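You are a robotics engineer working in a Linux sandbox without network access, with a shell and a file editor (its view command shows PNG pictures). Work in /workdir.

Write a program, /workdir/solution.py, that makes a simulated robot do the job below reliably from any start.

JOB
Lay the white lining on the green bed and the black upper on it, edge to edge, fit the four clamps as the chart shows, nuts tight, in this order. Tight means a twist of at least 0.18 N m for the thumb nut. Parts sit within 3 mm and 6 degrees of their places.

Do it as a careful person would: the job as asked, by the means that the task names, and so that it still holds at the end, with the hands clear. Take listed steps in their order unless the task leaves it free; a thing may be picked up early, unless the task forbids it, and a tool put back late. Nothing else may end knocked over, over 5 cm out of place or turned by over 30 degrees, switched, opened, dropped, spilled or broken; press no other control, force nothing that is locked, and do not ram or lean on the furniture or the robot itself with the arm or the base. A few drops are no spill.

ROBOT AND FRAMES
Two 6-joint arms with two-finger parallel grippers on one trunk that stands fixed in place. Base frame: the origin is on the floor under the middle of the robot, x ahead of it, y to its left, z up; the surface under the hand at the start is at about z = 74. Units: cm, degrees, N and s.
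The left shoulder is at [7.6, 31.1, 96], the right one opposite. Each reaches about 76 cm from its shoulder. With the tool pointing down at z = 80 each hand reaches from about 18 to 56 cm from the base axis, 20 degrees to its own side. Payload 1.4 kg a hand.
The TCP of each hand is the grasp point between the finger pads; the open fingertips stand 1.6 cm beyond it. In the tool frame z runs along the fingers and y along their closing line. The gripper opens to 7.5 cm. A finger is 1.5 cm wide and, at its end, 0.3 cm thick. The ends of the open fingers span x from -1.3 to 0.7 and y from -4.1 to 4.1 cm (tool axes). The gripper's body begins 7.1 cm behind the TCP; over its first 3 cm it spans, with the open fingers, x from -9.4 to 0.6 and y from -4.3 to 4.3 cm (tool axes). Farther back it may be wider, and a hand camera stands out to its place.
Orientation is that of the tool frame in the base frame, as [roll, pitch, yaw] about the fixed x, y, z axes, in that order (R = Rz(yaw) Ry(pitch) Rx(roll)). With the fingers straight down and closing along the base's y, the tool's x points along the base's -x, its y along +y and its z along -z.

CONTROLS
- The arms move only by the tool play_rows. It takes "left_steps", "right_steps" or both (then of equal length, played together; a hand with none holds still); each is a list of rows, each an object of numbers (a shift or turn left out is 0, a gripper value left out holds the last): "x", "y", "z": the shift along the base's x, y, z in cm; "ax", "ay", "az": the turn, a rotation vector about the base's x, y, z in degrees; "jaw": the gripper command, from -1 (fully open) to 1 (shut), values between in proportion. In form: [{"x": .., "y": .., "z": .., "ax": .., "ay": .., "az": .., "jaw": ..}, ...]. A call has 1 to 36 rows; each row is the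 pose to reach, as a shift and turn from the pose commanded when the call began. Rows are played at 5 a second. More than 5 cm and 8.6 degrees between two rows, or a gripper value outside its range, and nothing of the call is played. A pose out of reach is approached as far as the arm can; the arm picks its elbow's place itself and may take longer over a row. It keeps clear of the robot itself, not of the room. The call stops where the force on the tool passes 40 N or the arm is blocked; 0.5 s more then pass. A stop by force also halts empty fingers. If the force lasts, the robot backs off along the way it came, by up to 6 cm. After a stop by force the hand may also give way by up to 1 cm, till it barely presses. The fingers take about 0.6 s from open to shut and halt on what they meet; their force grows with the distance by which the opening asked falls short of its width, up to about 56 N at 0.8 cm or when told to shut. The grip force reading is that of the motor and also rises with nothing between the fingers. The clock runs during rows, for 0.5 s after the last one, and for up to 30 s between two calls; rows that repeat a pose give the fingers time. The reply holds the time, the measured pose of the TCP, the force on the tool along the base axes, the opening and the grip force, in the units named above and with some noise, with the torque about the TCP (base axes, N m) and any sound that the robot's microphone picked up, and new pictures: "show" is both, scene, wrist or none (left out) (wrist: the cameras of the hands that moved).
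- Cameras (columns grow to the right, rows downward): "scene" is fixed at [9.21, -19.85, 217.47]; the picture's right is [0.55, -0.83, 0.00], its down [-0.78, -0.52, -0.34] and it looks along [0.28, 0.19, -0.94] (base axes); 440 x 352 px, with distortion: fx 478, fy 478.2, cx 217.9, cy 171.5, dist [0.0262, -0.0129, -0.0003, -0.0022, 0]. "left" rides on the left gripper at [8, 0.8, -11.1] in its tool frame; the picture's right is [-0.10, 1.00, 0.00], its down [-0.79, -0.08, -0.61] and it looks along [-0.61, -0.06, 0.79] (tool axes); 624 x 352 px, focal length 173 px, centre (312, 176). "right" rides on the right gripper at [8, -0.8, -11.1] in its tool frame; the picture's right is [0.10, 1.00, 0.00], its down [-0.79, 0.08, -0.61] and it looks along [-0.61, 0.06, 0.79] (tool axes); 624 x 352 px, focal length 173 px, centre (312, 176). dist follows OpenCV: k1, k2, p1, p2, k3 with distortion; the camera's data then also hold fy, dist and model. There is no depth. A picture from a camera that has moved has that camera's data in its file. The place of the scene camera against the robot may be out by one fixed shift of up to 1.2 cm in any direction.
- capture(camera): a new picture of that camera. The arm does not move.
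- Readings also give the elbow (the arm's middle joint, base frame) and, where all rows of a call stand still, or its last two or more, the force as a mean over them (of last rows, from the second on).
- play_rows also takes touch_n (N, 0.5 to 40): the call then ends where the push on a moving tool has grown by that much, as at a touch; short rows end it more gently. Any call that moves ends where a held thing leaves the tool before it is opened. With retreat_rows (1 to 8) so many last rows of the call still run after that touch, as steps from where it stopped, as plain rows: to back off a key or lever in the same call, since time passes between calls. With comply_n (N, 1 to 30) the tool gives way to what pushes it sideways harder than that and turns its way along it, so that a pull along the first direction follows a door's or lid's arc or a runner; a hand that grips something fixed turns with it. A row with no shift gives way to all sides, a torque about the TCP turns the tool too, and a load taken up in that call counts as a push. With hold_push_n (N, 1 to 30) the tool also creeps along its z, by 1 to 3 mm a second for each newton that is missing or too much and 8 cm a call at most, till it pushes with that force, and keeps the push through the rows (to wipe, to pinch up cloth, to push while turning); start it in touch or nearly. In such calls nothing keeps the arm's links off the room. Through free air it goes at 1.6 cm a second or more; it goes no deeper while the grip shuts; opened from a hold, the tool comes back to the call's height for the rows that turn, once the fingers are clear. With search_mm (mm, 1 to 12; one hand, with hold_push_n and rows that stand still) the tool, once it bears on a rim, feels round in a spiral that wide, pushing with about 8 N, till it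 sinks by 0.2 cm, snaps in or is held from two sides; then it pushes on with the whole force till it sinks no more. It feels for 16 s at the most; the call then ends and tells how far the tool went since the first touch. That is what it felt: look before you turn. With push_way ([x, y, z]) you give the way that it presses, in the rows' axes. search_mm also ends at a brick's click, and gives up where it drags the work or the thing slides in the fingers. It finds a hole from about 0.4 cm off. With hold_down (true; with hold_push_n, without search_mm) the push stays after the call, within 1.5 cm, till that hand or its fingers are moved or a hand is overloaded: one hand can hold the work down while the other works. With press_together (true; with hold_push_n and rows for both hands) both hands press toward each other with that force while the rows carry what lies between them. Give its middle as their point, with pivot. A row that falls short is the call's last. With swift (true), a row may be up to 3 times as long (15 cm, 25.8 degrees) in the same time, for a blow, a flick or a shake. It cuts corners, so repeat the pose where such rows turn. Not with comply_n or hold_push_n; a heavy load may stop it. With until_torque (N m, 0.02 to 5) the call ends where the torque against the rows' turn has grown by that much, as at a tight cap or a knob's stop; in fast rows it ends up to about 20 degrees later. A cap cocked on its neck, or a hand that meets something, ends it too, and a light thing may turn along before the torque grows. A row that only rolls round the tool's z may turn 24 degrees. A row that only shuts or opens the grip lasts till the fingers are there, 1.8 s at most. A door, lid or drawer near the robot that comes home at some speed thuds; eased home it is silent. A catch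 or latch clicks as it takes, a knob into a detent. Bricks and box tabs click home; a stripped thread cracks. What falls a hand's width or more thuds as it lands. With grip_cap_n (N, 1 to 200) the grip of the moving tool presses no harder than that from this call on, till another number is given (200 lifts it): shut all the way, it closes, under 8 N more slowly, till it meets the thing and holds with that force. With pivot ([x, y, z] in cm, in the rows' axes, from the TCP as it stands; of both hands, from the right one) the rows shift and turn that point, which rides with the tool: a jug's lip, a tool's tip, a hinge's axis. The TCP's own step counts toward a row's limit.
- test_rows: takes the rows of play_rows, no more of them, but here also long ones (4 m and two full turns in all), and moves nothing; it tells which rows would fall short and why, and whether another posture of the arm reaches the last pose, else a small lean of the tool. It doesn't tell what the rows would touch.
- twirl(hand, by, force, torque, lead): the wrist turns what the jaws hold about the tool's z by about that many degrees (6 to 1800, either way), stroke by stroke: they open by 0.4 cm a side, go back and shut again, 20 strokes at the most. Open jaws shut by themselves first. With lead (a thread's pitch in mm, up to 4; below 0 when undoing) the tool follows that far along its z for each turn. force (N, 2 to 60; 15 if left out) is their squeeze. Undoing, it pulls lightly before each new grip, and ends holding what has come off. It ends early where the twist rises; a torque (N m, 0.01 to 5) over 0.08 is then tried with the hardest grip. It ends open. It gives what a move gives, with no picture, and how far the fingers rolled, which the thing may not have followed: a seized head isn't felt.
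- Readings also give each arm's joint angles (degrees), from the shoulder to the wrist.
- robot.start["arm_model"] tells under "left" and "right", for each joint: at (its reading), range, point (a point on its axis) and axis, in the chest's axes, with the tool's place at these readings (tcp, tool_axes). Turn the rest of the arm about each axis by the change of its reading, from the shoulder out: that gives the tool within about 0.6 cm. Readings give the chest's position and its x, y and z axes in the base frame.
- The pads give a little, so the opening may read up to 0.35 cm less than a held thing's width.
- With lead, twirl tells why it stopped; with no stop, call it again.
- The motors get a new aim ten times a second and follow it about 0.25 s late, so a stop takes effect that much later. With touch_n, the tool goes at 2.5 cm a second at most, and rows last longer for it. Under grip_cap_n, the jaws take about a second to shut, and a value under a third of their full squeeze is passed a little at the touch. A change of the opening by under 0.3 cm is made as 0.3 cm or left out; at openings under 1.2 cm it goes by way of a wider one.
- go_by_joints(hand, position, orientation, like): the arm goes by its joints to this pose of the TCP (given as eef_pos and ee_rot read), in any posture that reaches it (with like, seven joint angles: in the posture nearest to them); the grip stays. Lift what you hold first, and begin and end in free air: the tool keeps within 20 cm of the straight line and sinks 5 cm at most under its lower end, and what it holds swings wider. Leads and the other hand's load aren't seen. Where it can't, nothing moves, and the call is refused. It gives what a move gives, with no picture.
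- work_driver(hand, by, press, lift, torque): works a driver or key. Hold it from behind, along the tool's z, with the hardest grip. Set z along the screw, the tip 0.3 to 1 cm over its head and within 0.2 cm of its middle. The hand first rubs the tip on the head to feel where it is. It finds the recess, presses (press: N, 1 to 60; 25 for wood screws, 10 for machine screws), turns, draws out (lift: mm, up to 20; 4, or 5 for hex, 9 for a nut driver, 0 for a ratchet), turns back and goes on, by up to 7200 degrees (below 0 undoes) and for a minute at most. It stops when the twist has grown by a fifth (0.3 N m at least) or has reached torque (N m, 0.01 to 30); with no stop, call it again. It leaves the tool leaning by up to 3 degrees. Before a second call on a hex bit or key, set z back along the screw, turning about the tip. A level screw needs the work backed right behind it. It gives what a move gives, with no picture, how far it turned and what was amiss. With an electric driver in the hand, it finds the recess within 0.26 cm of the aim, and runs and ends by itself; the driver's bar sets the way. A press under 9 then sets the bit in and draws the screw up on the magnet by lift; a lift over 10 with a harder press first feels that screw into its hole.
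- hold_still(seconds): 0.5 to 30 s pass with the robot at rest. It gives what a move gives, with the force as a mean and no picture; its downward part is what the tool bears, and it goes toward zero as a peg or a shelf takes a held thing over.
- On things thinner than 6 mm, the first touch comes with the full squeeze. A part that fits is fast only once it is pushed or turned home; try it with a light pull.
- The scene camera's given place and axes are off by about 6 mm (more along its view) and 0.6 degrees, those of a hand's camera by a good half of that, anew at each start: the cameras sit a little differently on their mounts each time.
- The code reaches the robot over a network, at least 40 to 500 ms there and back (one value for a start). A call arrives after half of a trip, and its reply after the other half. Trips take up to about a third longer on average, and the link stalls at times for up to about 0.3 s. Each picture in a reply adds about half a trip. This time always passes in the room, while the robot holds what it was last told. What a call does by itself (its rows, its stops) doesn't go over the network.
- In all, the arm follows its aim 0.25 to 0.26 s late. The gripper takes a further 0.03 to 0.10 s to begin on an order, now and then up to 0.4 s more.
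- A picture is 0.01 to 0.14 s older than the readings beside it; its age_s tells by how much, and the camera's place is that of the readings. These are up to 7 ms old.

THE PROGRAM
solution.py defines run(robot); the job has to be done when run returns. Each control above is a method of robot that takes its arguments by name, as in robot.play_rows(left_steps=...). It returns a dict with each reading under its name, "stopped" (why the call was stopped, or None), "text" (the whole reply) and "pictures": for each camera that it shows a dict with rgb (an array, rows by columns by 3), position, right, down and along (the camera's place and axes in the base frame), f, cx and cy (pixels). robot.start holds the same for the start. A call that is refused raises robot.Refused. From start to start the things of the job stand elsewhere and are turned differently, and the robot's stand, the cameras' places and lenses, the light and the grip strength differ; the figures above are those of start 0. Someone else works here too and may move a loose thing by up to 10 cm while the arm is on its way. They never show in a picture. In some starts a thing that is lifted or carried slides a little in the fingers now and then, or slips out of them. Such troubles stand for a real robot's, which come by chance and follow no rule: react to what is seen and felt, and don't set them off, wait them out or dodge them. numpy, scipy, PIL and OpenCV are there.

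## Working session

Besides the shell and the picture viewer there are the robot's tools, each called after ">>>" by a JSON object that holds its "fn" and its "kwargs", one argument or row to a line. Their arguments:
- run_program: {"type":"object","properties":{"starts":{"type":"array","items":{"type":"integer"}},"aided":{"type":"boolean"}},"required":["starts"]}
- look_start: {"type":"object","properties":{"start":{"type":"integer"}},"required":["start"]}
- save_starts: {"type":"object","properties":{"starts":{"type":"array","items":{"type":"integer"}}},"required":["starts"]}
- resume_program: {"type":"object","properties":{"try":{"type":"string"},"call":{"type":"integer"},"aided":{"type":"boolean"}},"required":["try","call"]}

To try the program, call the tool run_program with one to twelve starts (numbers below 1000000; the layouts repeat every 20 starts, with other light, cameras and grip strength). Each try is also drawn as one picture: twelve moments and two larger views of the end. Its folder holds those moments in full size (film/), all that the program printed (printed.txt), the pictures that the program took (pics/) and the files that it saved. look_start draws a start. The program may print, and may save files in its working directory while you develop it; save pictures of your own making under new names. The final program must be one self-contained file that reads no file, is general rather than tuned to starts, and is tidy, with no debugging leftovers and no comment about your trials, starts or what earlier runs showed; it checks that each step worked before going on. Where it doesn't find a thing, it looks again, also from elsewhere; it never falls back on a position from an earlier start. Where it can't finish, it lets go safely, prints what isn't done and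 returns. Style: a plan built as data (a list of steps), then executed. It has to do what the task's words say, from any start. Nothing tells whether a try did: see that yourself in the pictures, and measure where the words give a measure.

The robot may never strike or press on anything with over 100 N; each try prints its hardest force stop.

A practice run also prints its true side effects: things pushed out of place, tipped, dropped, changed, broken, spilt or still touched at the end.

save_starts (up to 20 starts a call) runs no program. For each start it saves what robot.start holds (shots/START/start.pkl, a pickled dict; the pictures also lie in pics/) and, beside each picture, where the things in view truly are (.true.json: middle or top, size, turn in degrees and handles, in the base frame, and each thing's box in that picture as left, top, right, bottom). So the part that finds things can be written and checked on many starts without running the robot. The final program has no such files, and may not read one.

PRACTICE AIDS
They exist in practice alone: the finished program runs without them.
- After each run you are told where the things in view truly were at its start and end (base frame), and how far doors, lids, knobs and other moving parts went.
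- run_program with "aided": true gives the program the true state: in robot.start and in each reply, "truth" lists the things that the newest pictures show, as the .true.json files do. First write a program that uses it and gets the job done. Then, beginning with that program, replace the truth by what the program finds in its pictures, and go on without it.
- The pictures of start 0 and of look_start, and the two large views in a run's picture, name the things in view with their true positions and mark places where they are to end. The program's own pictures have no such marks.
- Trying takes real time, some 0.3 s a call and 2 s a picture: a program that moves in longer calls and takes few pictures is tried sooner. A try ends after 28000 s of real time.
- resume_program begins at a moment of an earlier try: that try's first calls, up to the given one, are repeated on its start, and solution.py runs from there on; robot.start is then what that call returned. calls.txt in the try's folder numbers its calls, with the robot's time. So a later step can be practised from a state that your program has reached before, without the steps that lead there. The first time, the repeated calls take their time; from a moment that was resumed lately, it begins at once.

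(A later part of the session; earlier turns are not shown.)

```bash
cd /workdir && cat src/30_vision.py
```

```text
# ---------------------------------------------------------------- pictures

def hand_solids(gap):
    """Convex point sets in the tool frame that make up the hand as its camera sees it."""
    finger = np.vstack([FINGER, [(-5.5, 0, -5.3), (0.7, 0, -5.3), (0.7, 2.6, -6.6)]])
    finger = finger + [0, gap / 2, 0]
    body = [(x, y, z) for x in (-9, 0.9) for y in (-5.0, 5.0) for z in (-5.9, -12)]
    return [finger, finger * [1, -1, 1], np.array(body)]


class View:
    """A hand camera's picture, with the camera's pose as far as it is known."""

    def __init__(self, picture, camera, covariance, mount, gap):
        self.rgb = picture["rgb"].astype(np.float32)
        self.focal = picture["f"]
        self.centre = np.array([picture["cx"], picture["cy"]], float)
        self.camera, self.covariance, self.mount, self.gap = camera, covariance, mount, gap
        red, green, blue = cv2.split(self.rgb)
        warm = (red + green) / 2 - blue
        self.channels = {
            "green": green - (red + blue) / 2,
            "dark": -(red + green + blue) / 3,
            "warm": warm,
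            "steel": cv2.GaussianBlur(warm, (0, 0), 0.7),
            "red": red - (green + blue) / 2,
            "brass": np.minimum(red, green) - blue,
            "pale": red,
        }
        self.hidden = np.zeros(red.shape, np.uint8)
        for solid in hand_solids(gap):
            self.hide(solid, mount)

    @property
    def tool(self):
        return self.camera @ inverse(self.mount)

    def hide(self, solid, camera=None, border=3):
        """Leaves the part of the picture that a convex solid covers out of all searches."""
        pixels, depth = self.project(solid, camera)
        if depth.min() > 0.3:
            hull = cv2.convexHull(np.round(np.clip(pixels, -4000, 4000)).astype(np.int32))
            cv2.fillConvexPoly(self.hidden, hull, 1)
            cv2.polylines(self.hidden, [hull], True, 1, 2 * border)

    def project(self, points, camera=None):
        local = apply(inverse(self.camera if camera is None else camera), points)
        depth = local[..., 2:]
        return local[..., :2] / np.maximum(depth, 0.05) * self.focal + self.centre, depth[..., 0]

    def on_plane(self, pixels, z):
        """Where the rays through these pixels meet a level plane; nan where they don't."""
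        flat = (np.asarray(pixels, float) - self.centre) / self.focal
        rays = np.concatenate([flat, np.ones(flat.shape[:-1] + (1,))], -1) @ self.camera[:3, :3].T
        reach = (z - self.camera[2, 3]) / np.where(rays[..., 2:] < -0.05, rays[..., 2:], np.nan)
        return self.camera[:3, 3] + rays * reach

    def shows(self, pixels, masked=True):
        height, width = self.hidden.shape
        inside = ((pixels > 3) & (pixels < [width - 4, height - 4])).all(-1)
        if not masked:
            return inside
        index = np.clip(np.round(pixels), 0, [width - 1, height - 1]).astype(int)
        return inside & (self.hidden[index[..., 1], index[..., 0]] == 0)

    @staticmethod
    def sample(image, pixels):
        if not pixels.size:
            return np.zeros(pixels.shape[:-1] + image.shape[2:])
        grid = np.ascontiguousarray(pixels, np.float32).reshape(len(pixels), -1, 2)
        values = cv2.remap(image, grid, None, cv2.INTER_LINEAR, borderMode=cv2.BORDER_REPLICATE)
        return values.reshape(pixels.shape[:-1] + image.shape[2:])

    def edges(self, channel, pixels, normals, reach):
        """Along each outward normal, where the channel falls most steeply, and how steeply."""
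        runs = np.arange(-reach - 2, reach + 2.01, 0.5)
        across = np.column_stack([-normals[:, 1], normals[:, 0]])
        profile = sum(self.sample(self.channels[channel], (pixels + k * across)[:, None]
                                  + runs[None, :, None] * normals[:, None]) for k in (-1, 0, 1))
        fall = ndimage.gaussian_filter1d(profile / 3, 1.6, axis=1, order=1) * -2
        best = fall[:, 4:-4].argmax(1) + 4
        before, peak, after = (fall[np.arange(len(best)), best + k] for k in (-1, 0, 1))
        fine = 0.5 * (before - after) / np.minimum(before - 2 * peak + after, -1e-6)
        offsets = runs[best] + 0.5 * np.clip(fine, -1, 1)
        return offsets, np.where((peak >= before) & (peak >= after), peak, 0)

    def blobs(self, mask, least):
        """The outlines of the mask's larger patches, largest first."""
        mask = (mask & (self.hidden == 0)).astype(np.uint8)
        contours = cv2.findContours(mask, cv2.RETR_EXTERNAL, cv2.CHAIN_APPROX_NONE)[0]
        contours = [c for c in contours if cv2.contourArea(c) >= least]
        return [c[:, 0].astype(float) for c in sorted(contours, key=cv2.contourArea)[::-1]]


LEAST_FALL = {"green": 3.0, "dark": 7.0, "warm": 2.5, "steel": 1.2, "red": 4.0, "brass": 4.0,
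              "pale": 7.0}
EDGE_NOISE = 0.6


class Body:
    """A rigid thing whose outline is sought in a picture.

    Its outline is a function of the eye's position in the body's frame that gives points and
    tangents, running counterclockwise round the thing as the eye sees it. The spread says how
    far its pose may be off, by a step in world axes; without one it is fixed.
    """

    def __init__(self, frame, outline, channel, spread=None, masked=True, check=None):
        self.frame = self.expected = frame
        self.outline, self.channel, self.masked, self.check = outline, channel, masked, check
        self.spread = None if spread is None else np.maximum(spread, 1e-5)
        self.in_view = self.matched = 0

    def measure(self, view, reach):
        """Finds the outline's edges near where they are expected."""
        self.points, tangents = self.outline(apply(inverse(self.frame), view.camera[:3, 3]))
        world = apply(self.frame, self.points)
        pixels, depth = view.project(world)
        ahead = view.project(apply(self.frame, self.points + 0.02 * tangents))[0] - pixels
        self.normals = unit(np.column_stack([-ahead[:, 1], ahead[:, 0]]))
        self.visible = (depth > 3) & view.shows(pixels, self.masked)
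        pixels = np.where(self.visible[:, None], pixels, 0)
        offsets, fall = view.edges(self.channel, pixels, self.normals, reach)
        self.found = pixels + offsets[:, None] * self.normals
        self.good = (self.visible & (fall > LEAST_FALL[self.channel])
                     & view.shows(self.found, self.masked))
        if self.check:
            self.good &= self.check(view, self.found, self.normals)

    def linearise(self, view):
        """Each edge's miss in pixels, with its slopes by the camera's step and by the body's."""
        world = apply(self.frame, self.points[self.good])
        pixels, depth = view.project(world)
        normals = self.normals[self.good]
        misses = ((self.found[self.good] - pixels) * normals).sum(1)
        inward = -((pixels - view.centre) * normals).sum(1)
        slopes = np.column_stack([normals * view.focal, inward]) / depth[:, None]
        slopes = slopes @ view.camera[:3, :3].T
        by_camera = -np.hstack([slopes, cross(world - view.camera[:3, 3], slopes)])
        by_body = np.hstack([slopes, cross(world - self.frame[:3, 3], slopes)])
        self.in_view, self.matched = self.visible.sum(), (np.abs(misses) < 1.0).sum()
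        return misses, by_camera, by_body

    @property
    def match(self):
        return self.matched / max(self.in_view, 1)


def fit(view, bodies, reaches, move_camera=True):
    """Moves the camera and the loose bodies till their outlines lie on the picture's edges.

    Returns what the picture alone says of the camera: a pose and its information matrix.
    """
    loose = [body for body in bodies if body.spread is not None]
    size = 6 + 6 * len(loose)
    expected = view.camera
    prior = np.linalg.inv(view.covariance) if move_camera else 1e10 * np.eye(6)
    for reach in reaches:
        for body in bodies:
            body.measure(view, reach)
        for _ in range(3):
            normal, pull = np.zeros((size, size)), np.zeros(size)
            for body in bodies:
                misses, by_camera, by_body = body.linearise(view)
                slopes = np.zeros((len(misses), size))
                slopes[:, :6] = by_camera
                if body in loose:
                    own = slice(6 + 6 * loose.index(body), 12 + 6 * loose.index(body))
                    slopes[:, own] = by_body
                    normal[own, own] += np.diag(body.spread ** -2.0)
                    pull[own] += difference(body.expected, body.frame) / body.spread ** 2
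                scale = max(0.5, reach / 4)
                weights = 1 / (1 + (misses / scale) ** 2) / max(EDGE_NOISE, scale) ** 2
                normal += slopes.T @ (slopes * weights[:, None])
                pull += slopes.T @ (misses * weights)
            seen = (normal.copy(), pull.copy(), view.camera)
            normal[:6, :6] += prior
            pull[:6] += prior @ difference(expected, view.camera)
            step = np.linalg.solve(normal, pull)
            view.camera = nudged(view.camera, step[:6])
            for k, body in enumerate(loose):
                body.frame = nudged(body.frame, step[6 + 6 * k:12 + 6 * k])
    if move_camera:
        view.covariance = np.linalg.inv(normal)[:6, :6]
    normal, pull, camera = seen
    share = normal[:6, 6:] @ np.linalg.inv(normal[6:, 6:])
    information = normal[:6, :6] - share @ normal[6:, :6]
    damping = np.diag([1.0] * 3 + [400.0] * 3)
    step = np.linalg.solve(information + damping, pull[:6] - share @ pull[6:])
    return nudged(camera, step), information


def flat_outline(polygon, spacing, far_only=False):
    """A polygon lying flat. On its near side a thick thing shows its wall, so that may be left."""
    points, tangents = (at_height(part, 0) for part in along_edges(polygon, spacing, 0.6))

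    def outline(eye):
        if not far_only:
            return points, tangents
        far = cross(points - eye, tangents)[:, 2] > 0
        return points[far], tangents[far]
    return outline


def finger_outline(gap):
    points, tangents = [], []
    for first, count in ((0, 16), (1, 4), (3, 8), (4, 12)):
        side = FINGER[first + 1] - FINGER[first]
        points += [FINGER[first] + side * k for k in np.linspace(0.15, 0.88, count)]
        tangents += [-unit(side)] * count
    points = np.array(points) + [0, gap / 2, 0]
    mirror = np.array([1, -1, 1])
    both = np.vstack([points, points * mirror]), np.vstack([tangents, tangents * -mirror])
    return lambda eye: both


BED_OUTLINE = flat_outline(BED, 0.6)
PLATE_OUTLINE = flat_outline(PLATE, 1.2, far_only=True)
CLOTH_OUTLINE = flat_outline(CLOTH, 0.6)


def flat_spread(shift, yaw):
    return np.array([shift, shift, 0.01, 0, 0, yaw])


def match_outline(polygon, points, guesses):
    """The place at which the polygon best fits points of its outline, and the share that fit."""
    model = along_edges(polygon, 0.2)[0]
    best = (None, 0.0)
    for place in guesses:
        place = np.array(place, float)
        for limit in np.geomspace(6, 0.6, 14):
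            local = apply(inverse(flat_pose(place, 0)), at_height(points, 0))[:, :2]
            gaps = np.linalg.norm(local[:, None] - model, axis=2)
            near, gaps = model[gaps.argmin(1)], gaps.min(1)
            weights = 1 / (1 + (gaps / limit) ** 2) ** 2
            middles = [np.average(p, 0, weights) for p in (near, points)]
            spin = ((near - middles[0]).T * weights) @ (points - middles[1])
            yaw = np.arctan2(spin[0, 1] - spin[1, 0], spin[0, 0] + spin[1, 1])
            place = np.r_[middles[1] - turn([0, 0, yaw])[:2, :2] @ middles[0], yaw]
        share = np.mean(1 / (1 + (gaps / 0.6) ** 2))
        if share > best[1]:
            best = (place, share)
    return best


def find_flat(view, mask, polygon, z):
    """The place of a flat thing of this outline among the mask's patches, or None."""
    area = cv2.contourArea(polygon.astype(np.float32))
    middle = along_edges(polygon, 0.2)[0].mean(0)
    best = (None, 0.55)
    for contour in view.blobs(mask, 400)[:6]:
        points = view.on_plane(contour, z)[:, :2]
        if np.isnan(points).any():
            continue
        if not 0.45 * area < cv2.contourArea(points.astype(np.float32)) < 1.5 * area:
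            continue
        free = ~view.sample(cv2.dilate(view.hidden, np.ones((5, 5))), contour).astype(bool)
        free &= view.shows(contour)
        if free.sum() < 60:
            continue
        centre = along_edges(points, 0.3)[0].mean(0)
        guesses = [np.r_[centre - turn([0, 0, yaw])[:2, :2] @ middle, yaw]
                   for yaw in np.arange(8) * np.pi / 4]
        points = points[free]
        found = match_outline(polygon, points[::1 + len(points) // 90], guesses)
        if found[1] > best[1]:
            best = found
    return best[0]


def green_mask(view):
    red, green, blue = cv2.split(cv2.GaussianBlur(view.rgb, (0, 0), 1.0))
    return (green > 1.18 * red + 2) & (green > 1.18 * blue + 2)
```

```bash
cd /workdir && cat src/32_parts.py src/40_motion.py
```

```text
def solid_outline(solids, spacing=0.25):
    """The silhouette of convex solids that together make one thing."""
    def outline(eye):
        toward = unit(eye - solids[0].mean(0))
        first = unit(cross(np.array([0.31, 0.57, 0.02]), toward))
        plane = np.column_stack([first, cross(toward, first)])

        def seen(points):
            return 100 * (points - eye) @ plane / ((eye - points) @ toward)[:, None]
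        rims = [solid[cv2.convexHull(seen(solid).astype(np.float32), returnPoints=False)[:, 0]]
                for solid in solids]
        found = []
        for rim in rims:
            sides = np.roll(rim, -1, 0) - rim
            counts = np.maximum(np.linalg.norm(sides, axis=1) / spacing, 1).astype(int)
            shares = np.concatenate([(np.arange(count) + 0.5) / count for count in counts])
            sides = np.repeat(sides, counts, 0)
            points = np.repeat(rim, counts, 0) + sides * shares[:, None]
            free = np.ones(len(points), bool)
            for other in rims:
                if other is not rim:
                    free &= depth_inside(seen(other), seen(points)) < (-0.02 if found else 0.02)
            found.append(np.hstack([points, unit(sides)])[free])
        return np.hsplit(np.vstack(found), 2)
    return outline


def colour_mask(view, kind):
    red, green, blue = cv2.split(cv2.GaussianBlur(view.rgb, (0, 0), 0.7))
    if kind is CLAMP:
        return (red > 1.55 * green + 6) & (green - blue < 0.16 * red) & (blue < 1.3 * green + 6)
    return (green > 1.3 * blue + 6) & (red > 1.03 * green) & (red < 1.7 * green)


class Patch:
    """A window on the pixels of one colour, for comparing them with a part's silhouette."""

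    def __init__(self, view, kind, mask, low, high):
        self.view, self.kind = view, kind
        self.low = np.maximum(low, 0).astype(int)
        window = np.s_[self.low[1]:int(max(high[1], 1)), self.low[0]:int(max(high[0], 1))]
        self.free = view.hidden[window] == 0
        self.mask = mask[window] & self.free

    def compare(self, frame):
        """How well a part in this pose fits, and the shift in pixels to the colour near it."""
        shape = np.zeros(self.mask.shape, np.uint8)
        for solid in self.kind.solids:
            pixels = self.view.project(apply(frame, solid))[0] - self.low
            cv2.fillConvexPoly(shape, cv2.convexHull(np.round(pixels * 16).astype(np.int32)), 1,
                               shift=4)
        whole = shape.sum()
        size = 2 * int(0.3 * np.sqrt(whole)) + 3
        near = self.mask & (cv2.dilate(shape, np.ones((size, size), np.uint8)) > 0)
        shape = (shape > 0) & self.free
        if not near.any() or shape.sum() < 0.3 * whole:
            return 0.0, np.zeros(2)
        shift = np.argwhere(near).mean(0) - np.argwhere(shape).mean(0)
        return (near & shape).sum() / (near | shape).sum(), shift[::-1]

    def settle(self, frame):
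        """Slides a standing part onto the colour near it."""
        for _ in range(3):
            middle = apply(frame, [0, 0, self.kind.height / 2])
            pixel = self.view.project(middle)[0] + self.compare(frame)[1]
            frame = shifted(frame, np.nan_to_num(self.view.on_plane(pixel, middle[2]) - middle))
        return self.compare(frame)[0], frame


def hole_darkness(view, kind, frame):
    """How much darker than the top round them the part's holes look, 0 to 1; None if unseen."""
    darkness = []
    for hole in kind.holes:
        middle, ring = (view.project(apply(frame, hole + at_height(circle(radius, 8), 0)))[0]
                        for radius in (0.12, 0.7))
        if view.shows(middle).all():
            inner, outer = (view.sample(view.rgb, pixels)[:, 0] for pixels in (middle, ring))
            darkness.append(1 - inner.min() / max(np.median(outer), 1))
    return min(darkness, default=None)


class Part:
    """A clamp or a nut where one picture shows it, with the measures of how sure that is."""

    def __init__(self, view, kind, frame, spread, reaches=(3, 2, 2)):
        body = Body(frame, solid_outline(kind.solids), kind.channel, spread)
        fit(view, [body], reaches, move_camera=False)
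        self.kind, self.frame = kind, body.frame
        self.match = body.matched / max(body.in_view, 0.4 * len(body.points))
        self.holes = hole_darkness(view, kind, self.frame)
        self.distance = np.linalg.norm(self.position - view.camera[:3, 3])

    @property
    def position(self):
        return self.frame[:3, 3]

    @property
    def score(self):
        return self.match + np.clip(self.holes or 0, 0, 0.4)

    @property
    def sure(self):
        return self.match > 0.7 and (self.holes or 0) > 0.2


def find_parts(view, kind, floor):
    """The parts of this kind that stand upright in the picture; floor gives a place's height."""
    mask = colour_mask(view, kind)
    count, labels, boxes, middles = cv2.connectedComponentsWithStats(
        (mask & (view.hidden == 0)).astype(np.uint8))
    parts = []
    for label in np.flatnonzero(boxes[1:, 4] > 25) + 1:
        middle = view.on_plane(middles[label], TABLE_Z + kind.height / 2)
        if not np.linalg.norm(middle - view.camera[:3, 3]) < 60:
            continue
        pixels = view.project(apply(pose(middle), kind.corners))[0]
        usual = cv2.contourArea(cv2.convexHull(pixels.astype(np.float32)))
        if not 0.3 * usual < boxes[label, 4] < 4 * usual:
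            continue
        seeds = [middles[label]]
        if boxes[label, 4] > 1.3 * usual:
            sizes, ways = np.linalg.eigh(np.cov(np.argwhere(labels == label)[:, ::-1].T))
            seeds += [seeds[0] + side * np.sqrt(sizes[1]) * ways[:, 1] for side in (1, -1)]
        border = np.sqrt(usual)
        patch = Patch(view, kind, mask, boxes[label, :2] - border,
                      boxes[label, :2] + boxes[label, 2:4] + border)
        z = floor(middle)
        for seed in np.nan_to_num(view.on_plane(np.array(seeds), z + kind.height / 2)):
            yaws = np.arange(0, 180, 20) * DEG if kind is CLAMP else [0]
            overlap, frame = max((patch.settle(flat_pose([*seed[:2], yaw], z)) for yaw in yaws),
                                 key=lambda found: found[0])
            if overlap > 0.5:
                turns = (0, np.pi) if kind is CLAMP else (0,)
                parts += [Part(view, kind, patch.settle(frame @ flat_pose([0, 0, angle], 0))[1],
                               flat_spread(1.0, 0.3 * (kind is CLAMP)),
                               (max(border // 7, 3), 3, 2, 2))
                          for angle in turns]
    best = []
    for part in sorted(parts, key=lambda part: -part.score):
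        if part.match > 0.55 and all(
                np.linalg.norm(part.position - other.position) > 2.2 for other in best):
            best.append(part)
    return best


def find_chart(views, pallet):
    """The chart's frame, from its cream foot and sides against the table; None if unseen."""
    foot = [(np.array([0, y, 0]), CHART_FACE, np.array([-1, 0, 0])) for y in np.arange(-20, 21, 2)]
    sides = [(run * CHART_FACE + [0, side * CHART_HALF_WIDTH, 0], np.array([0, -side, 0]),
              np.array([0, side, 0])) for side in (1, -1) for run in np.arange(1, 7)]
    edge, inward, outward = map(np.array, zip(*foot, *sides))
    pairs = np.vstack([edge + 0.9 * inward, edge + 0.9 * outward])
    grid = np.mgrid[12:36:0.5, -30:30:0.7].reshape(2, -1).T
    places = apply(pallet, at_height(grid, TABLE_Z))
    best = (0.35, None)
    for yaw in place_of(pallet)[2] + np.arange(-24, 25, 2) * DEG:
        points = places[:, None] + pairs @ turn([0, 0, yaw]).T
        contrast = 0
        for view in views:
            pixels, depth = view.project(points)
            warmth = np.where(view.shows(pixels) & (depth > 3),
                              view.sample(view.channels["steel"], pixels), np.nan)
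            inner, outer = np.hsplit(warmth, 2)
            contrast += np.nan_to_num(np.clip((inner - outer) / 25, -1, 1)).mean(1) / len(views)
        if contrast.max() > best[0]:
            best = (contrast.max(), pose(places[contrast.argmax()], turn([0, 0, yaw])))
    return best[1]


# ---------------------------------------------------------------- motion

MOST_ROWS = 36
WRIST, LEVEL_WRIST = [3, 4, 5], [0, 3, 5]


class Trouble(Exception):
    """A step can't be carried out."""


def jaw_for(gap):
    return float(np.clip(1 - 2 * gap / FULL_GAP, -1, 1))


def row_to(aim, start, gap):
    step = difference(aim, start) / np.r_[1, 1, 1, DEG, DEG, DEG]
    row = dict(zip(("x", "y", "z", "ax", "ay", "az"), map(float, step)))
    return row if gap is None else dict(row, jaw=jaw_for(gap))


def between(first, last, stride, swing=7 * DEG):
    """Poses on the straight way from first (left out) to last."""
    step = difference(last, first)
    count = int(np.ceil(max(np.linalg.norm(step[:3]) / stride,
                            np.linalg.norm(step[3:]) / swing, 1)))
    return [nudged(first, step * (k + 1) / count) for k in range(count)]


class Rig:
    """Both arms, moved in true poses."""

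    def __init__(self, robot):
        self.robot = robot
        self.arms = {side: Arm(robot.start, side) for side in SIDES}
        self.reply = robot.start

    def read(self, reply, disturbed=()):
        self.reply = reply
        for arm in self.arms.values():
            if arm in disturbed:
                arm.lose_aim(reply)
            else:
                arm.read(reply)

    def play(self, tracks, gap=None, hold=0, show="none", **options):
        """Plays for each arm a list of aims, as its motors read them. True if all were reached."""
        length = max(len(aims) for aims in tracks.values()) + hold
        tracks = {arm: aims + aims[-1:] * (length - len(aims)) for arm, aims in tracks.items()}
        for first in range(0, length, MOST_ROWS):
            for arm, aims in tracks.items():
                options[arm.side + "_steps"] = [
                    row_to(aim, arm.aim, gap) for aim in aims[first:first + MOST_ROWS]]
                arm.aim = aims[:first + MOST_ROWS][-1]
            last = first + MOST_ROWS >= length
            reply = self.robot.play_rows(show=show if last else "none", **options)
            short = bool(reply["stopped"]) or "out of reach" in reply["text"]
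            self.read(reply, tracks if short else ())
            if short:
                return False
            if "hold_push_n" in options:
                for arm in tracks:
                    arm.follow_push(options["hold_push_n"])
        return True

    def route(self, arm, goals, stride, swift=False):
        """Aims that lead through the goals on straight lines, each ahead by its joints' lag.

        Also gives how far each joint runs after its last reversal.
        """
        joints, lag, last = arm.joints, arm.lag, arm.tool
        aims, runs = [arm.aim], np.zeros(6)
        for goal in goals:
            for tool in between(last, goal, stride, (22 if swift else 7) * DEG):
                ahead, reached = arm.solve(tool, joints)
                if not reached or arm.margin(ahead) < DEG:
                    raise Trouble("the %s arm can't reach %s" % (arm.side, tool[:3, 3].round()))
                step = ahead - joints
                runs = np.where(runs * step > 0, runs + step, step)
                wanted = np.sign(step) * arm.friction(ahead)
                stuck = (np.abs(runs) < 0.6 * DEG) & (lag * wanted > wanted ** 2)
                share = np.clip(np.abs(runs) / (0.12 * DEG), 0, 1) * ~stuck
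                lag = lag + share * (wanted - lag)
                joints = ahead
                aim = arm.chain(joints + lag)[0]
                aims += between(aims[-1], aim, 4.9, (25 if swift else 8.4) * DEG)
            last = goal
        return aims[1:], runs

    def go_both(self, goals, stride=3.5, pressing=False, hold=1, **options):
        routes = {arm: self.route(arm, poses, stride, options.get("swift", False))
                  for arm, poses in goals.items()}
        arrived = self.play({arm: aims for arm, (aims, _) in routes.items()}, hold=hold, **options)
        if arrived and not pressing:
            for arm, (_, runs) in routes.items():
                arm.infer_aim(runs)
        return arrived

    def go(self, arm, *goals, **options):
        return self.go_both({arm: goals}, **options)

    def trim(self, arm, goal, held=np.eye(4), joints=WRIST, within=0.07, tries=5, **options):
        """Sets a frame on the hand over its goal with three light joints; the rest stay stuck."""
        for attempt in range(tries + 1):
            tool, points, axes = arm.true_chain(arm.joints, arm.play)
            frame = tool @ held
            miss = difference(goal, frame)[[0, 1, 5]]
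            if np.hypot(*miss[:2]) < within and abs(miss[2]) < within / 9:
                return True
            if attempt == tries:
                return False
            slopes = np.hstack([cross(axes, frame[:3, 3] - points), axes])[:, [0, 1, 5]]
            step = np.zeros(6)
            step[joints] = np.linalg.solve(slopes[joints].T, miss)
            step *= np.linalg.norm(slopes * [1, 1, 9], axis=1) * np.abs(step) > 0.6 * within
            way = np.sign(step)
            slack = np.maximum(arm.friction(arm.joints) - way * arm.lag, 0)
            aim = arm.chain(arm.joints + arm.lag + step + way * slack)[0]
            self.play({arm: between(arm.aim, aim, 0.6)}, **options)

    def stay(self, arm, **options):
        return self.play({arm: [arm.aim]}, **options)

    def view(self, arm):
        picture = self.reply["pictures"].get(arm.side)
        if picture is None:
            picture = self.robot.capture(camera=arm.side)["pictures"][arm.side]
        return View(picture, *arm.expected_camera(), arm.true_mount, arm.gap)

    def see_fingers(self, arm, view):
        """Learns from the fingers in this view where the camera sits on the hand."""
        world = view.camera, view.covariance
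        view.camera, view.covariance = arm.true_mount, arm.covariance[MOUNT, MOUNT]
        fingers = Body(np.eye(4), finger_outline(arm.gap), "dark", masked=False)
        mount, information = fit(view, [fingers], (3, 2.5) if arm.finger_sightings else (12, 8, 4, 2.5))
        view.camera, view.covariance = world
        if fingers.match > 0.7:
            floor = np.diag([0.04 ** 2] * 3 + [(0.3 * DEG) ** 2] * 3)
            weight = information @ np.linalg.inv(np.eye(6) + floor @ information)
            arm.finger_sightings.append((mount, weight))
            arm.calibrate()
```

```bash
cd /workdir && cat dev/exp_base.py dev/e_common.py dev/e6.py dev/e7.py dev/e3.py dev/lib.py dev/last.sh dev/mont.py
```

```text
import pickle, time
np.set_printoptions(precision=2,suppress=True,linewidth=200)
def out(*a):
    with open('out.txt','a') as f: print(*a,file=f)
class Logged:
    def __init__(s,robot):
        s._r=robot;s.base=0;s.start=robot.start;s.Refused=robot.Refused;s.log=[dict(name='start',kw={},r=robot.start)];s.t0=time.time()
    def __getattr__(s,name):
        f=getattr(s._r,name)
        def g(**kw):
            r=f(**kw);s.log.append(dict(name=name,kw=kw,r=r,wall=time.time()-s.t0));return r
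        return g
def say(rig,arm,tag=''):
    r=rig.reply
    extra=[l[:200] for l in r['text'].split('\n') if not l.startswith(('left_','right_','time_s','chest','left joints','right joints','pictures'))]
    T=arm.tool
    out(len(rig.robot.log)-1+rig.robot.base,'t%.0f w%.0f'%(r['time_s'],time.time()-rig.robot.t0),tag,arm.side[0],T[:3,3],'yaw %.1f tilt'%(yaw_of(T)/DEG),T[:2,2]/DEG,'F',arm.force,'M',arm.moment,'gap',arm.gap,arm.grip,extra or '')
    rig.robot.log[-1].update(tag=tag,tool=T,side=arm.side,cam=arm.expected_camera()[0],mount=arm.true_mount)
def truth(rig,name):
    return [t for t in rig.reply.get('truth',[]) if name in t['name']]
def see_pallet(rig,arm,P,first=False,extra=()):
    v=rig.view(arm)
    if len(arm.finger_sightings)<4 and arm.gap>7: rig.see_fingers(arm,v);v=rig.view(arm)
    if first:
        pl=find_flat(v,green_mask(v),BED,BED_Z);v.camera=flat_pose(P,0)@inverse(flat_pose(pl,0))@v.camera
    b=[Body(flat_pose(P,BED_Z),BED_OUTLINE,'green'),Body(flat_pose(P,PLATE_Z),PLATE_OUTLINE,'steel')]
    C0=v.camera;cov=v.covariance
    fit(v,b[:1],(10,6,4) if first or len(arm.sightings)<3 else (4,));v.covariance=cov
    C,inf=fit(v,b+list(extra),(3,2.5))
    arm.sightings.append((arm.joints,arm.play,C,inf));arm.calibrate()
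    d=difference(v.camera,C0);out('   seen',d[:3],d[3:]/DEG,[(int(x.matched),int(x.in_view)) for x in b])
    return v
def prelude(robot):
    robot=Logged(robot);rig=Rig(robot);L,R=rig.arms['left'],rig.arms['right']
    tr={t['name']:t for t in robot.start['truth']}
    c=tr['junior lining']['centre'];P=np.array([c[0]+2.5,c[1]-31.48,0])
    rig.go_both({a:[tool_pose([30,a.sign*36,96],0)] for a in(L,R)})
    for a in(L,R):
        for k,(x,y,z,yaw,pi) in enumerate([(0,12,93,0,0),(-3,8,85,-70,0),(-2,10,84,20,15)]):
            rig.go(a,tool_pose([P[0]+x,P[1]+a.sign*y,z],a.sign*yaw*DEG,pi*DEG),hold=1,show='wrist');say(rig,a,'cal');see_pallet(rig,a,P,k==0)
        rig.go(a,tool_pose([30,a.sign*36,90],0))
        out(a.errors[ZERO]/DEG,a.errors[BASE][:3],a.errors[MOUNT][:3])
    return robot,rig,L,R,P,tr
SN={}
def snap(rig,P,tr):
    import copy
    SN[len(rig.robot.log)-1+rig.robot.base]=copy.deepcopy(dict(arms={k:a.__dict__ for k,a in rig.arms.items()},P=P,tr=tr))
    out('SNAP',len(rig.robot.log)-1+rig.robot.base)
def run(robot):
    import traceback
    if robot.start['time_s']>1:
        tr_,call=open('/workdir/dev/resume.txt').read().split()
        st=pickle.load(open('/workdir/runs/%s/snaps.pkl'%tr_,'rb'))[int(call)]
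        robot=Logged(robot);robot.base=int(call);rig=Rig.__new__(Rig);rig.robot=robot;rig.reply=robot.start;rig.arms={}
        for k,d in st['arms'].items():
            rig.arms[k]=Arm.__new__(Arm);rig.arms[k].__dict__.update(d);rig.arms[k].measure_links()
        L,R,P,tr=rig.arms['left'],rig.arms['right'],st['P'],st['tr']
    else:
        robot,rig,L,R,P,tr=prelude(robot);snap(rig,P,tr)
    try: experiment(robot,rig,L,R,P,tr)
    except Exception: print(traceback.format_exc()[-500:])
    pickle.dump(robot.log,open('log.pkl','wb'));pickle.dump(SN,open('snaps.pkl','wb'))

OWN=np.array([(9.3,-10.9),(9.3,10.9),(-8.8,4.8),(-8.8,-4.8)])
def T(rig,P):
    for t in truth(rig,'junior'):
        c=np.array(t['own_corners'])
        if abs(t['centre'][1]-P[1])<15: out('      ',t['name'][7:],(c[:,:2]-P[:2]-OWN).round(1).tolist(),c[:,2],t['top_z'],t['lies_open'])
def cloth_place(rig,name):
    c=np.array(truth(rig,name)[0]['own_corners'])[:,:2];m=OWN.mean(0);s=(OWN-m).T@(c-c.mean(0))
    yaw=np.arctan2(s[0,1]-s[1,0],s[0,0]+s[1,1]);return np.r_[c.mean(0)-turn([0,0,yaw])[:2,:2]@m,yaw]
TIPS=pose([0.3,0,TIP])

def heel(rig,name):
    c=np.array(truth(rig,name)[0]['own_corners'])[:2,:2];d=c[1]-c[0]
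    return flat_pose([*c.mean(0),np.arctan2(-d[0],d[1])],0)@pose([-9.3,0,0])
def experiment(robot,rig,L,R,P,tr):
    a=R;yaw=90*DEG;gap=4.0;xp=-7.0;push=6
    c=np.array(tr['junior upper']['centre']);F=flat_pose([c[0]-1,c[1],0],TABLE_Z)
    def at(x,z,tilt=0): return a.eased(F@nudged(tool_pose([x,0,z],yaw),np.r_[0,0,0,0,-tilt*DEG,0])@pose([0,0,-TIP]))
    rig.go(a,at(xp,3),at(xp,0.6),gap=gap);say(rig,a,'above')
    rig.stay(a,hold=7,hold_push_n=push);say(rig,a,'push')
    rig.stay(a,hold=2,hold_push_n=push,gap=0,show='wrist');say(rig,a,'pinch');T(rig,c-[1,0,0])
    xf=xp+gap/2;H=10.5-xf
    rig.go(a,at(xp,2),at(xp+5,10,20),at(10,H+2.5,35),hold=1);say(rig,a,'lift')
    F=flat_pose(P,BED_Z+0.2);C=np.eye(4)
    for k in range(4):
        rig.go(a,at(10.5,H+1.2,35),hold=3,show='wrist' if k==0 else 'none');say(rig,a,'over')
        if k==0: T(rig,P);snap(rig,P,tr)
        rig.go(a,at(10,H-1,35),at(6,H-4,32),at(1.5,H-5.5,30),stride=1.2,show='wrist');say(rig,a,'taut %s'%difference(at(1.5,H-5.5,30),a.tool)[:3]);T(rig,P)
        rig.go(a,at(xf+0.8,2,20),at(xf-0.2,1.0,15),stride=1.2,show='wrist');say(rig,a,'down');T(rig,P);snap(rig,P,tr)
        U,Lg=heel(rig,'upper'),heel(rig,'lining');e=place_of(inverse(Lg@pose([9.3,0,0]))@U@pose([9.3,0,0]));out('   REL',e[:2],e[2]/DEG)
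        if k==3:break
        rig.go(a,at(xf+2,4,25),at(5,H-4,32),at(10,H,35),stride=2.5)
        F=Lg@inverse(U)@F
    g=a.aim;aims=[shifted(g,[-k*gap/2/5,0,0]) for k in range(1,6)]
    rows=[row_to(x,a.aim,(k+1)*gap/5) for k,x in enumerate(aims)]
    a.aim=aims[-1];rig.read(robot.play_rows(right_steps=rows,show='wrist'));say(rig,a,'open');T(rig,P)
    rig.go(a,shifted(a.tool,[0,0,3]),at(0,10),show='wrist');say(rig,a,'look');T(rig,P);snap(rig,P,tr)

def experiment(robot,rig,L,R,P,tr):
    a=R
    V=open('/workdir/dev/variant.txt').read().strip()
    if V=='A':
        rig.stay(a,hold=2,gap=1.5);say(rig,a,'open');
        rig.stay(a,hold=1,gap=1.5,show='wrist');T(rig,P)
        rig.go(a,shifted(a.tool,[0,0,3]),shifted(a.tool,[2,0,10]),stride=1.0,show='wrist');say(rig,a,'look');T(rig,P);snap(rig,P,tr)
    if V=='B':
        for g in (1.2,2,3,4.5):
            rig.stay(a,hold=1,gap=g,show='wrist');say(rig,a,'open');T(rig,P)
        rig.go(a,shifted(a.tool,[0,0,3]),shifted(a.tool,[2,0,10]),stride=1.0,show='wrist');say(rig,a,'look');T(rig,P);snap(rig,P,tr)

OWN=np.array([(9.3,-10.9),(9.3,10.9),(-8.8,4.8),(-8.8,-4.8)])
def T(rig,P):
    for t in truth(rig,'junior'):
        c=np.array(t['own_corners'])
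        if abs(t['centre'][1]-P[1])<15: out('      ',t['name'][7:],(c[:,:2]-P[:2]-OWN).round(1).tolist(),c[:,2],t['top_z'],t['lies_open'])
def cloth_place(rig,name):
    c=np.array(truth(rig,name)[0]['own_corners'])[:,:2];m=OWN.mean(0);s=(OWN-m).T@(c-c.mean(0))
    yaw=np.arctan2(s[0,1]-s[1,0],s[0,0]+s[1,1]);return np.r_[c.mean(0)-turn([0,0,yaw])[:2,:2]@m,yaw]
TIPS=pose([0.3,0,TIP])
def drag(rig,a,F0,F1,z,spot=(4,0),gap=7,depth=0.6,yaw=0,dgap=0):
    p=apply(F0,[*spot,z+TIP+0.1]);yaw=0.5*a.bearing(p)
    G=a.eased(tool_pose(p,yaw))
    rig.go(a,a.eased(shifted(G,[0,0,3.5])),shifted(G,[0,0,0.5]),gap=gap)
    rig.go(a,shifted(G,[0,0,-depth]),stride=0.5,pressing=True);say(rig,a,'press')
    if dgap: rig.stay(a,gap=gap+dgap,hold=1)
    S=a.tool@TIPS;goal=F1@inverse(F0)@S
    ok=rig.trim(a,goal,TIPS,LEVEL_WRIST);e=difference(goal,a.tool@TIPS);say(rig,a,'drag err %s %.1f'%(e[:2],e[5]/DEG))
    rig.go(a,shifted(a.tool,[0,0,0.6]),a.eased(shifted(a.tool,[0,0,3])),a.eased(tool_pose([F1[0,3],F1[1,3]+a.sign*3,86],yaw)),show='wrist')
def cloth_exp(robot,rig,a,name,tr,P,yaw,gap,push,z0,xp=-4.8,clear=1.2):
    c=np.array(tr[name]['centre']);g=np.array([c[0]-1,c[1],TABLE_Z])
    def at(x,z,tilt=0): return nudged(tool_pose(g+[x,0,TIP+z],yaw),np.r_[0,0,0,0,-tilt*DEG,0])
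    rig.go(a,at(xp,3),at(xp,0.6),gap=gap);say(rig,a,'above')
    rig.stay(a,hold=7,hold_push_n=push);say(rig,a,'push')
    rig.stay(a,hold=2,hold_push_n=push,gap=0,show='wrist');say(rig,a,'pinch');T(rig,c-[1,0,0])
    xf=xp+gap/2;H=10.5-xf
    rig.go(a,at(xp,2),at(xp+4,9,15),at(9,H+3.5,30),hold=1);say(rig,a,'lift')
    g[:]=[P[0],P[1],z0]
    rig.go(a,at(10,H+2.5,30),hold=3,show='wrist');say(rig,a,'over');T(rig,P);snap(rig,P,tr)
    rig.go(a,at(9.5,H-0.5,30),at(6,H-4,25),hold=1,stride=1.5,show='wrist');say(rig,a,'touch');T(rig,P)
    rig.go(a,at(xf+3,3.5,5),at(xf+1,clear+0.3,0),at(xf,clear),hold=1,stride=1.5,show='wrist');say(rig,a,'down');T(rig,P);snap(rig,P,tr)
    rig.stay(a,gap=2.5,hold=2);say(rig,a,'open')
    rig.go(a,at(xf,5),a.eased(at(0,10)),show='wrist');say(rig,a,'look');T(rig,P);snap(rig,P,tr)
def experiment(robot,rig,L,R,P,tr):
    a=L;rig.robot.start['x']=0
    rig.go(a,a.eased(tool_pose([P[0],P[1]+5,86],-20*DEG)),show='wrist')
    pl=cloth_place(rig,'lining');out('place',pl[:2]-P[:2],pl[2]/DEG)
    drag(rig,a,flat_pose(pl,0),flat_pose(P,0),BED_Z+0.2,dgap=-0.4);T(rig,P)
    rig.go(a,tool_pose([30,a.sign*36,90],0));snap(rig,P,tr)
    a=R
    cloth_exp(robot,rig,R,'junior upper',tr,P,90*DEG,4.5,6,BED_Z+0.2)
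    for k in range(2):
        pl=cloth_place(rig,'upper');out('place',pl[:2]-P[:2],pl[2]/DEG)
        drag(rig,a,flat_pose(pl,0),flat_pose(P,0),BED_Z+0.6);T(rig,P)
import pickle,numpy as np,glob,json,sys,time
exec(''.join(open(p).read() for p in sorted(glob.glob('/workdir/src/*.py'))))
np.set_printoptions(precision=2,suppress=True,linewidth=200)
def surveys():
    for f in sorted(glob.glob('/workdir/runs/02[78]_*/views.pkl')):
        d=pickle.load(open(f,'rb'))
        if len(d['log'])>5: yield f.split('/')[-2],d
def view_of(e,key='cam'): return View(e['pic'],e[key],e['cov'],e['mount'],e['gap'])
def true_frame(t):
    return flat_pose([*t['centre'][:2],t['yaw']*DEG+np.pi],t['centre'][2]-t['size'][2]/2)@pose([0.1*('clamp' in t['name']),0,0])
def tile(v,c,half=30,K=5,marks=(),label='',gamma=0.8):
    x0,y0=np.round(np.array(c)-half).astype(int)
    im=cv2.warpAffine(v.rgb.astype(np.uint8)[:,:,::-1],np.float32([[K,0,-x0*K+0.],[0,K,-y0*K+0.]]),(int(2*half*K),int(2*half*K)),flags=cv2.INTER_CUBIC)
    im=(255*(im/255.)**gamma).astype(np.uint8)
    for px,col in marks:
        for q in (np.array(px)-[x0,y0])*K: cv2.circle(im,tuple(np.round(np.clip(q,-1e4,1e4)).astype(int)),1,col,-1)
    cv2.putText(im,label,(2,12),0,0.4,(0,255,255),1)
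    return im
def sheet(tiles,cols,path='/workdir/v/m.png'):
    tiles=list(tiles)
    while len(tiles)%cols: tiles.append(tiles[0]*0)
    cv2.imwrite(path,np.vstack([np.hstack(tiles[k:k+cols]) for k in range(0,len(tiles),cols)]))
#!/bin/bash
# usage: last.sh [npics] [side]
d=$(ls -d /workdir/runs/* | tail -1); echo $d; cat $d/out.txt | cut -c1-${W:-330}; tail -n 8 $d/printed.txt | cut -c1-300
if [ -n "$1" ]; then python3 /workdir/dev/mont.py /workdir/v/m.png 2 1 $(ls $d/pics/*${2}.png | tail -$1); fi
import sys,cv2,numpy as np
def mont(files,out,cols=2,scale=1.5,crop=None):
    ims=[]
    for f in files:
        im=cv2.imread(f) if isinstance(f,str) else f
        if crop: im=im[crop[1]:crop[3],crop[0]:crop[2]]
        im=cv2.resize(im,None,fx=scale,fy=scale,interpolation=cv2.INTER_CUBIC)
        if isinstance(f,str): cv2.putText(im,f.split('/')[-1][:-4],(3,14),0,0.5,(0,255,255),1)
        ims.append(im)
    H=max(i.shape[0] for i in ims);W=max(i.shape[1] for i in ims)
    ims=[cv2.copyMakeBorder(i,0,H-i.shape[0],0,W-i.shape[1],0) for i in ims]
    while len(ims)%cols: ims.append(np.zeros_like(ims[0]))
    cv2.imwrite(out,np.vstack([np.hstack(ims[i:i+cols]) for i in range(0,len(ims),cols)]))
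if __name__=='__main__':
    out,cols,scale=sys.argv[1],int(sys.argv[2]),float(sys.argv[3])
    a=sys.argv[4:];crop=None
    if ',' in a[0]: crop=[int(v) for v in a[0].split(',')];a=a[1:]
    mont(a,out,cols,scale,crop)
```

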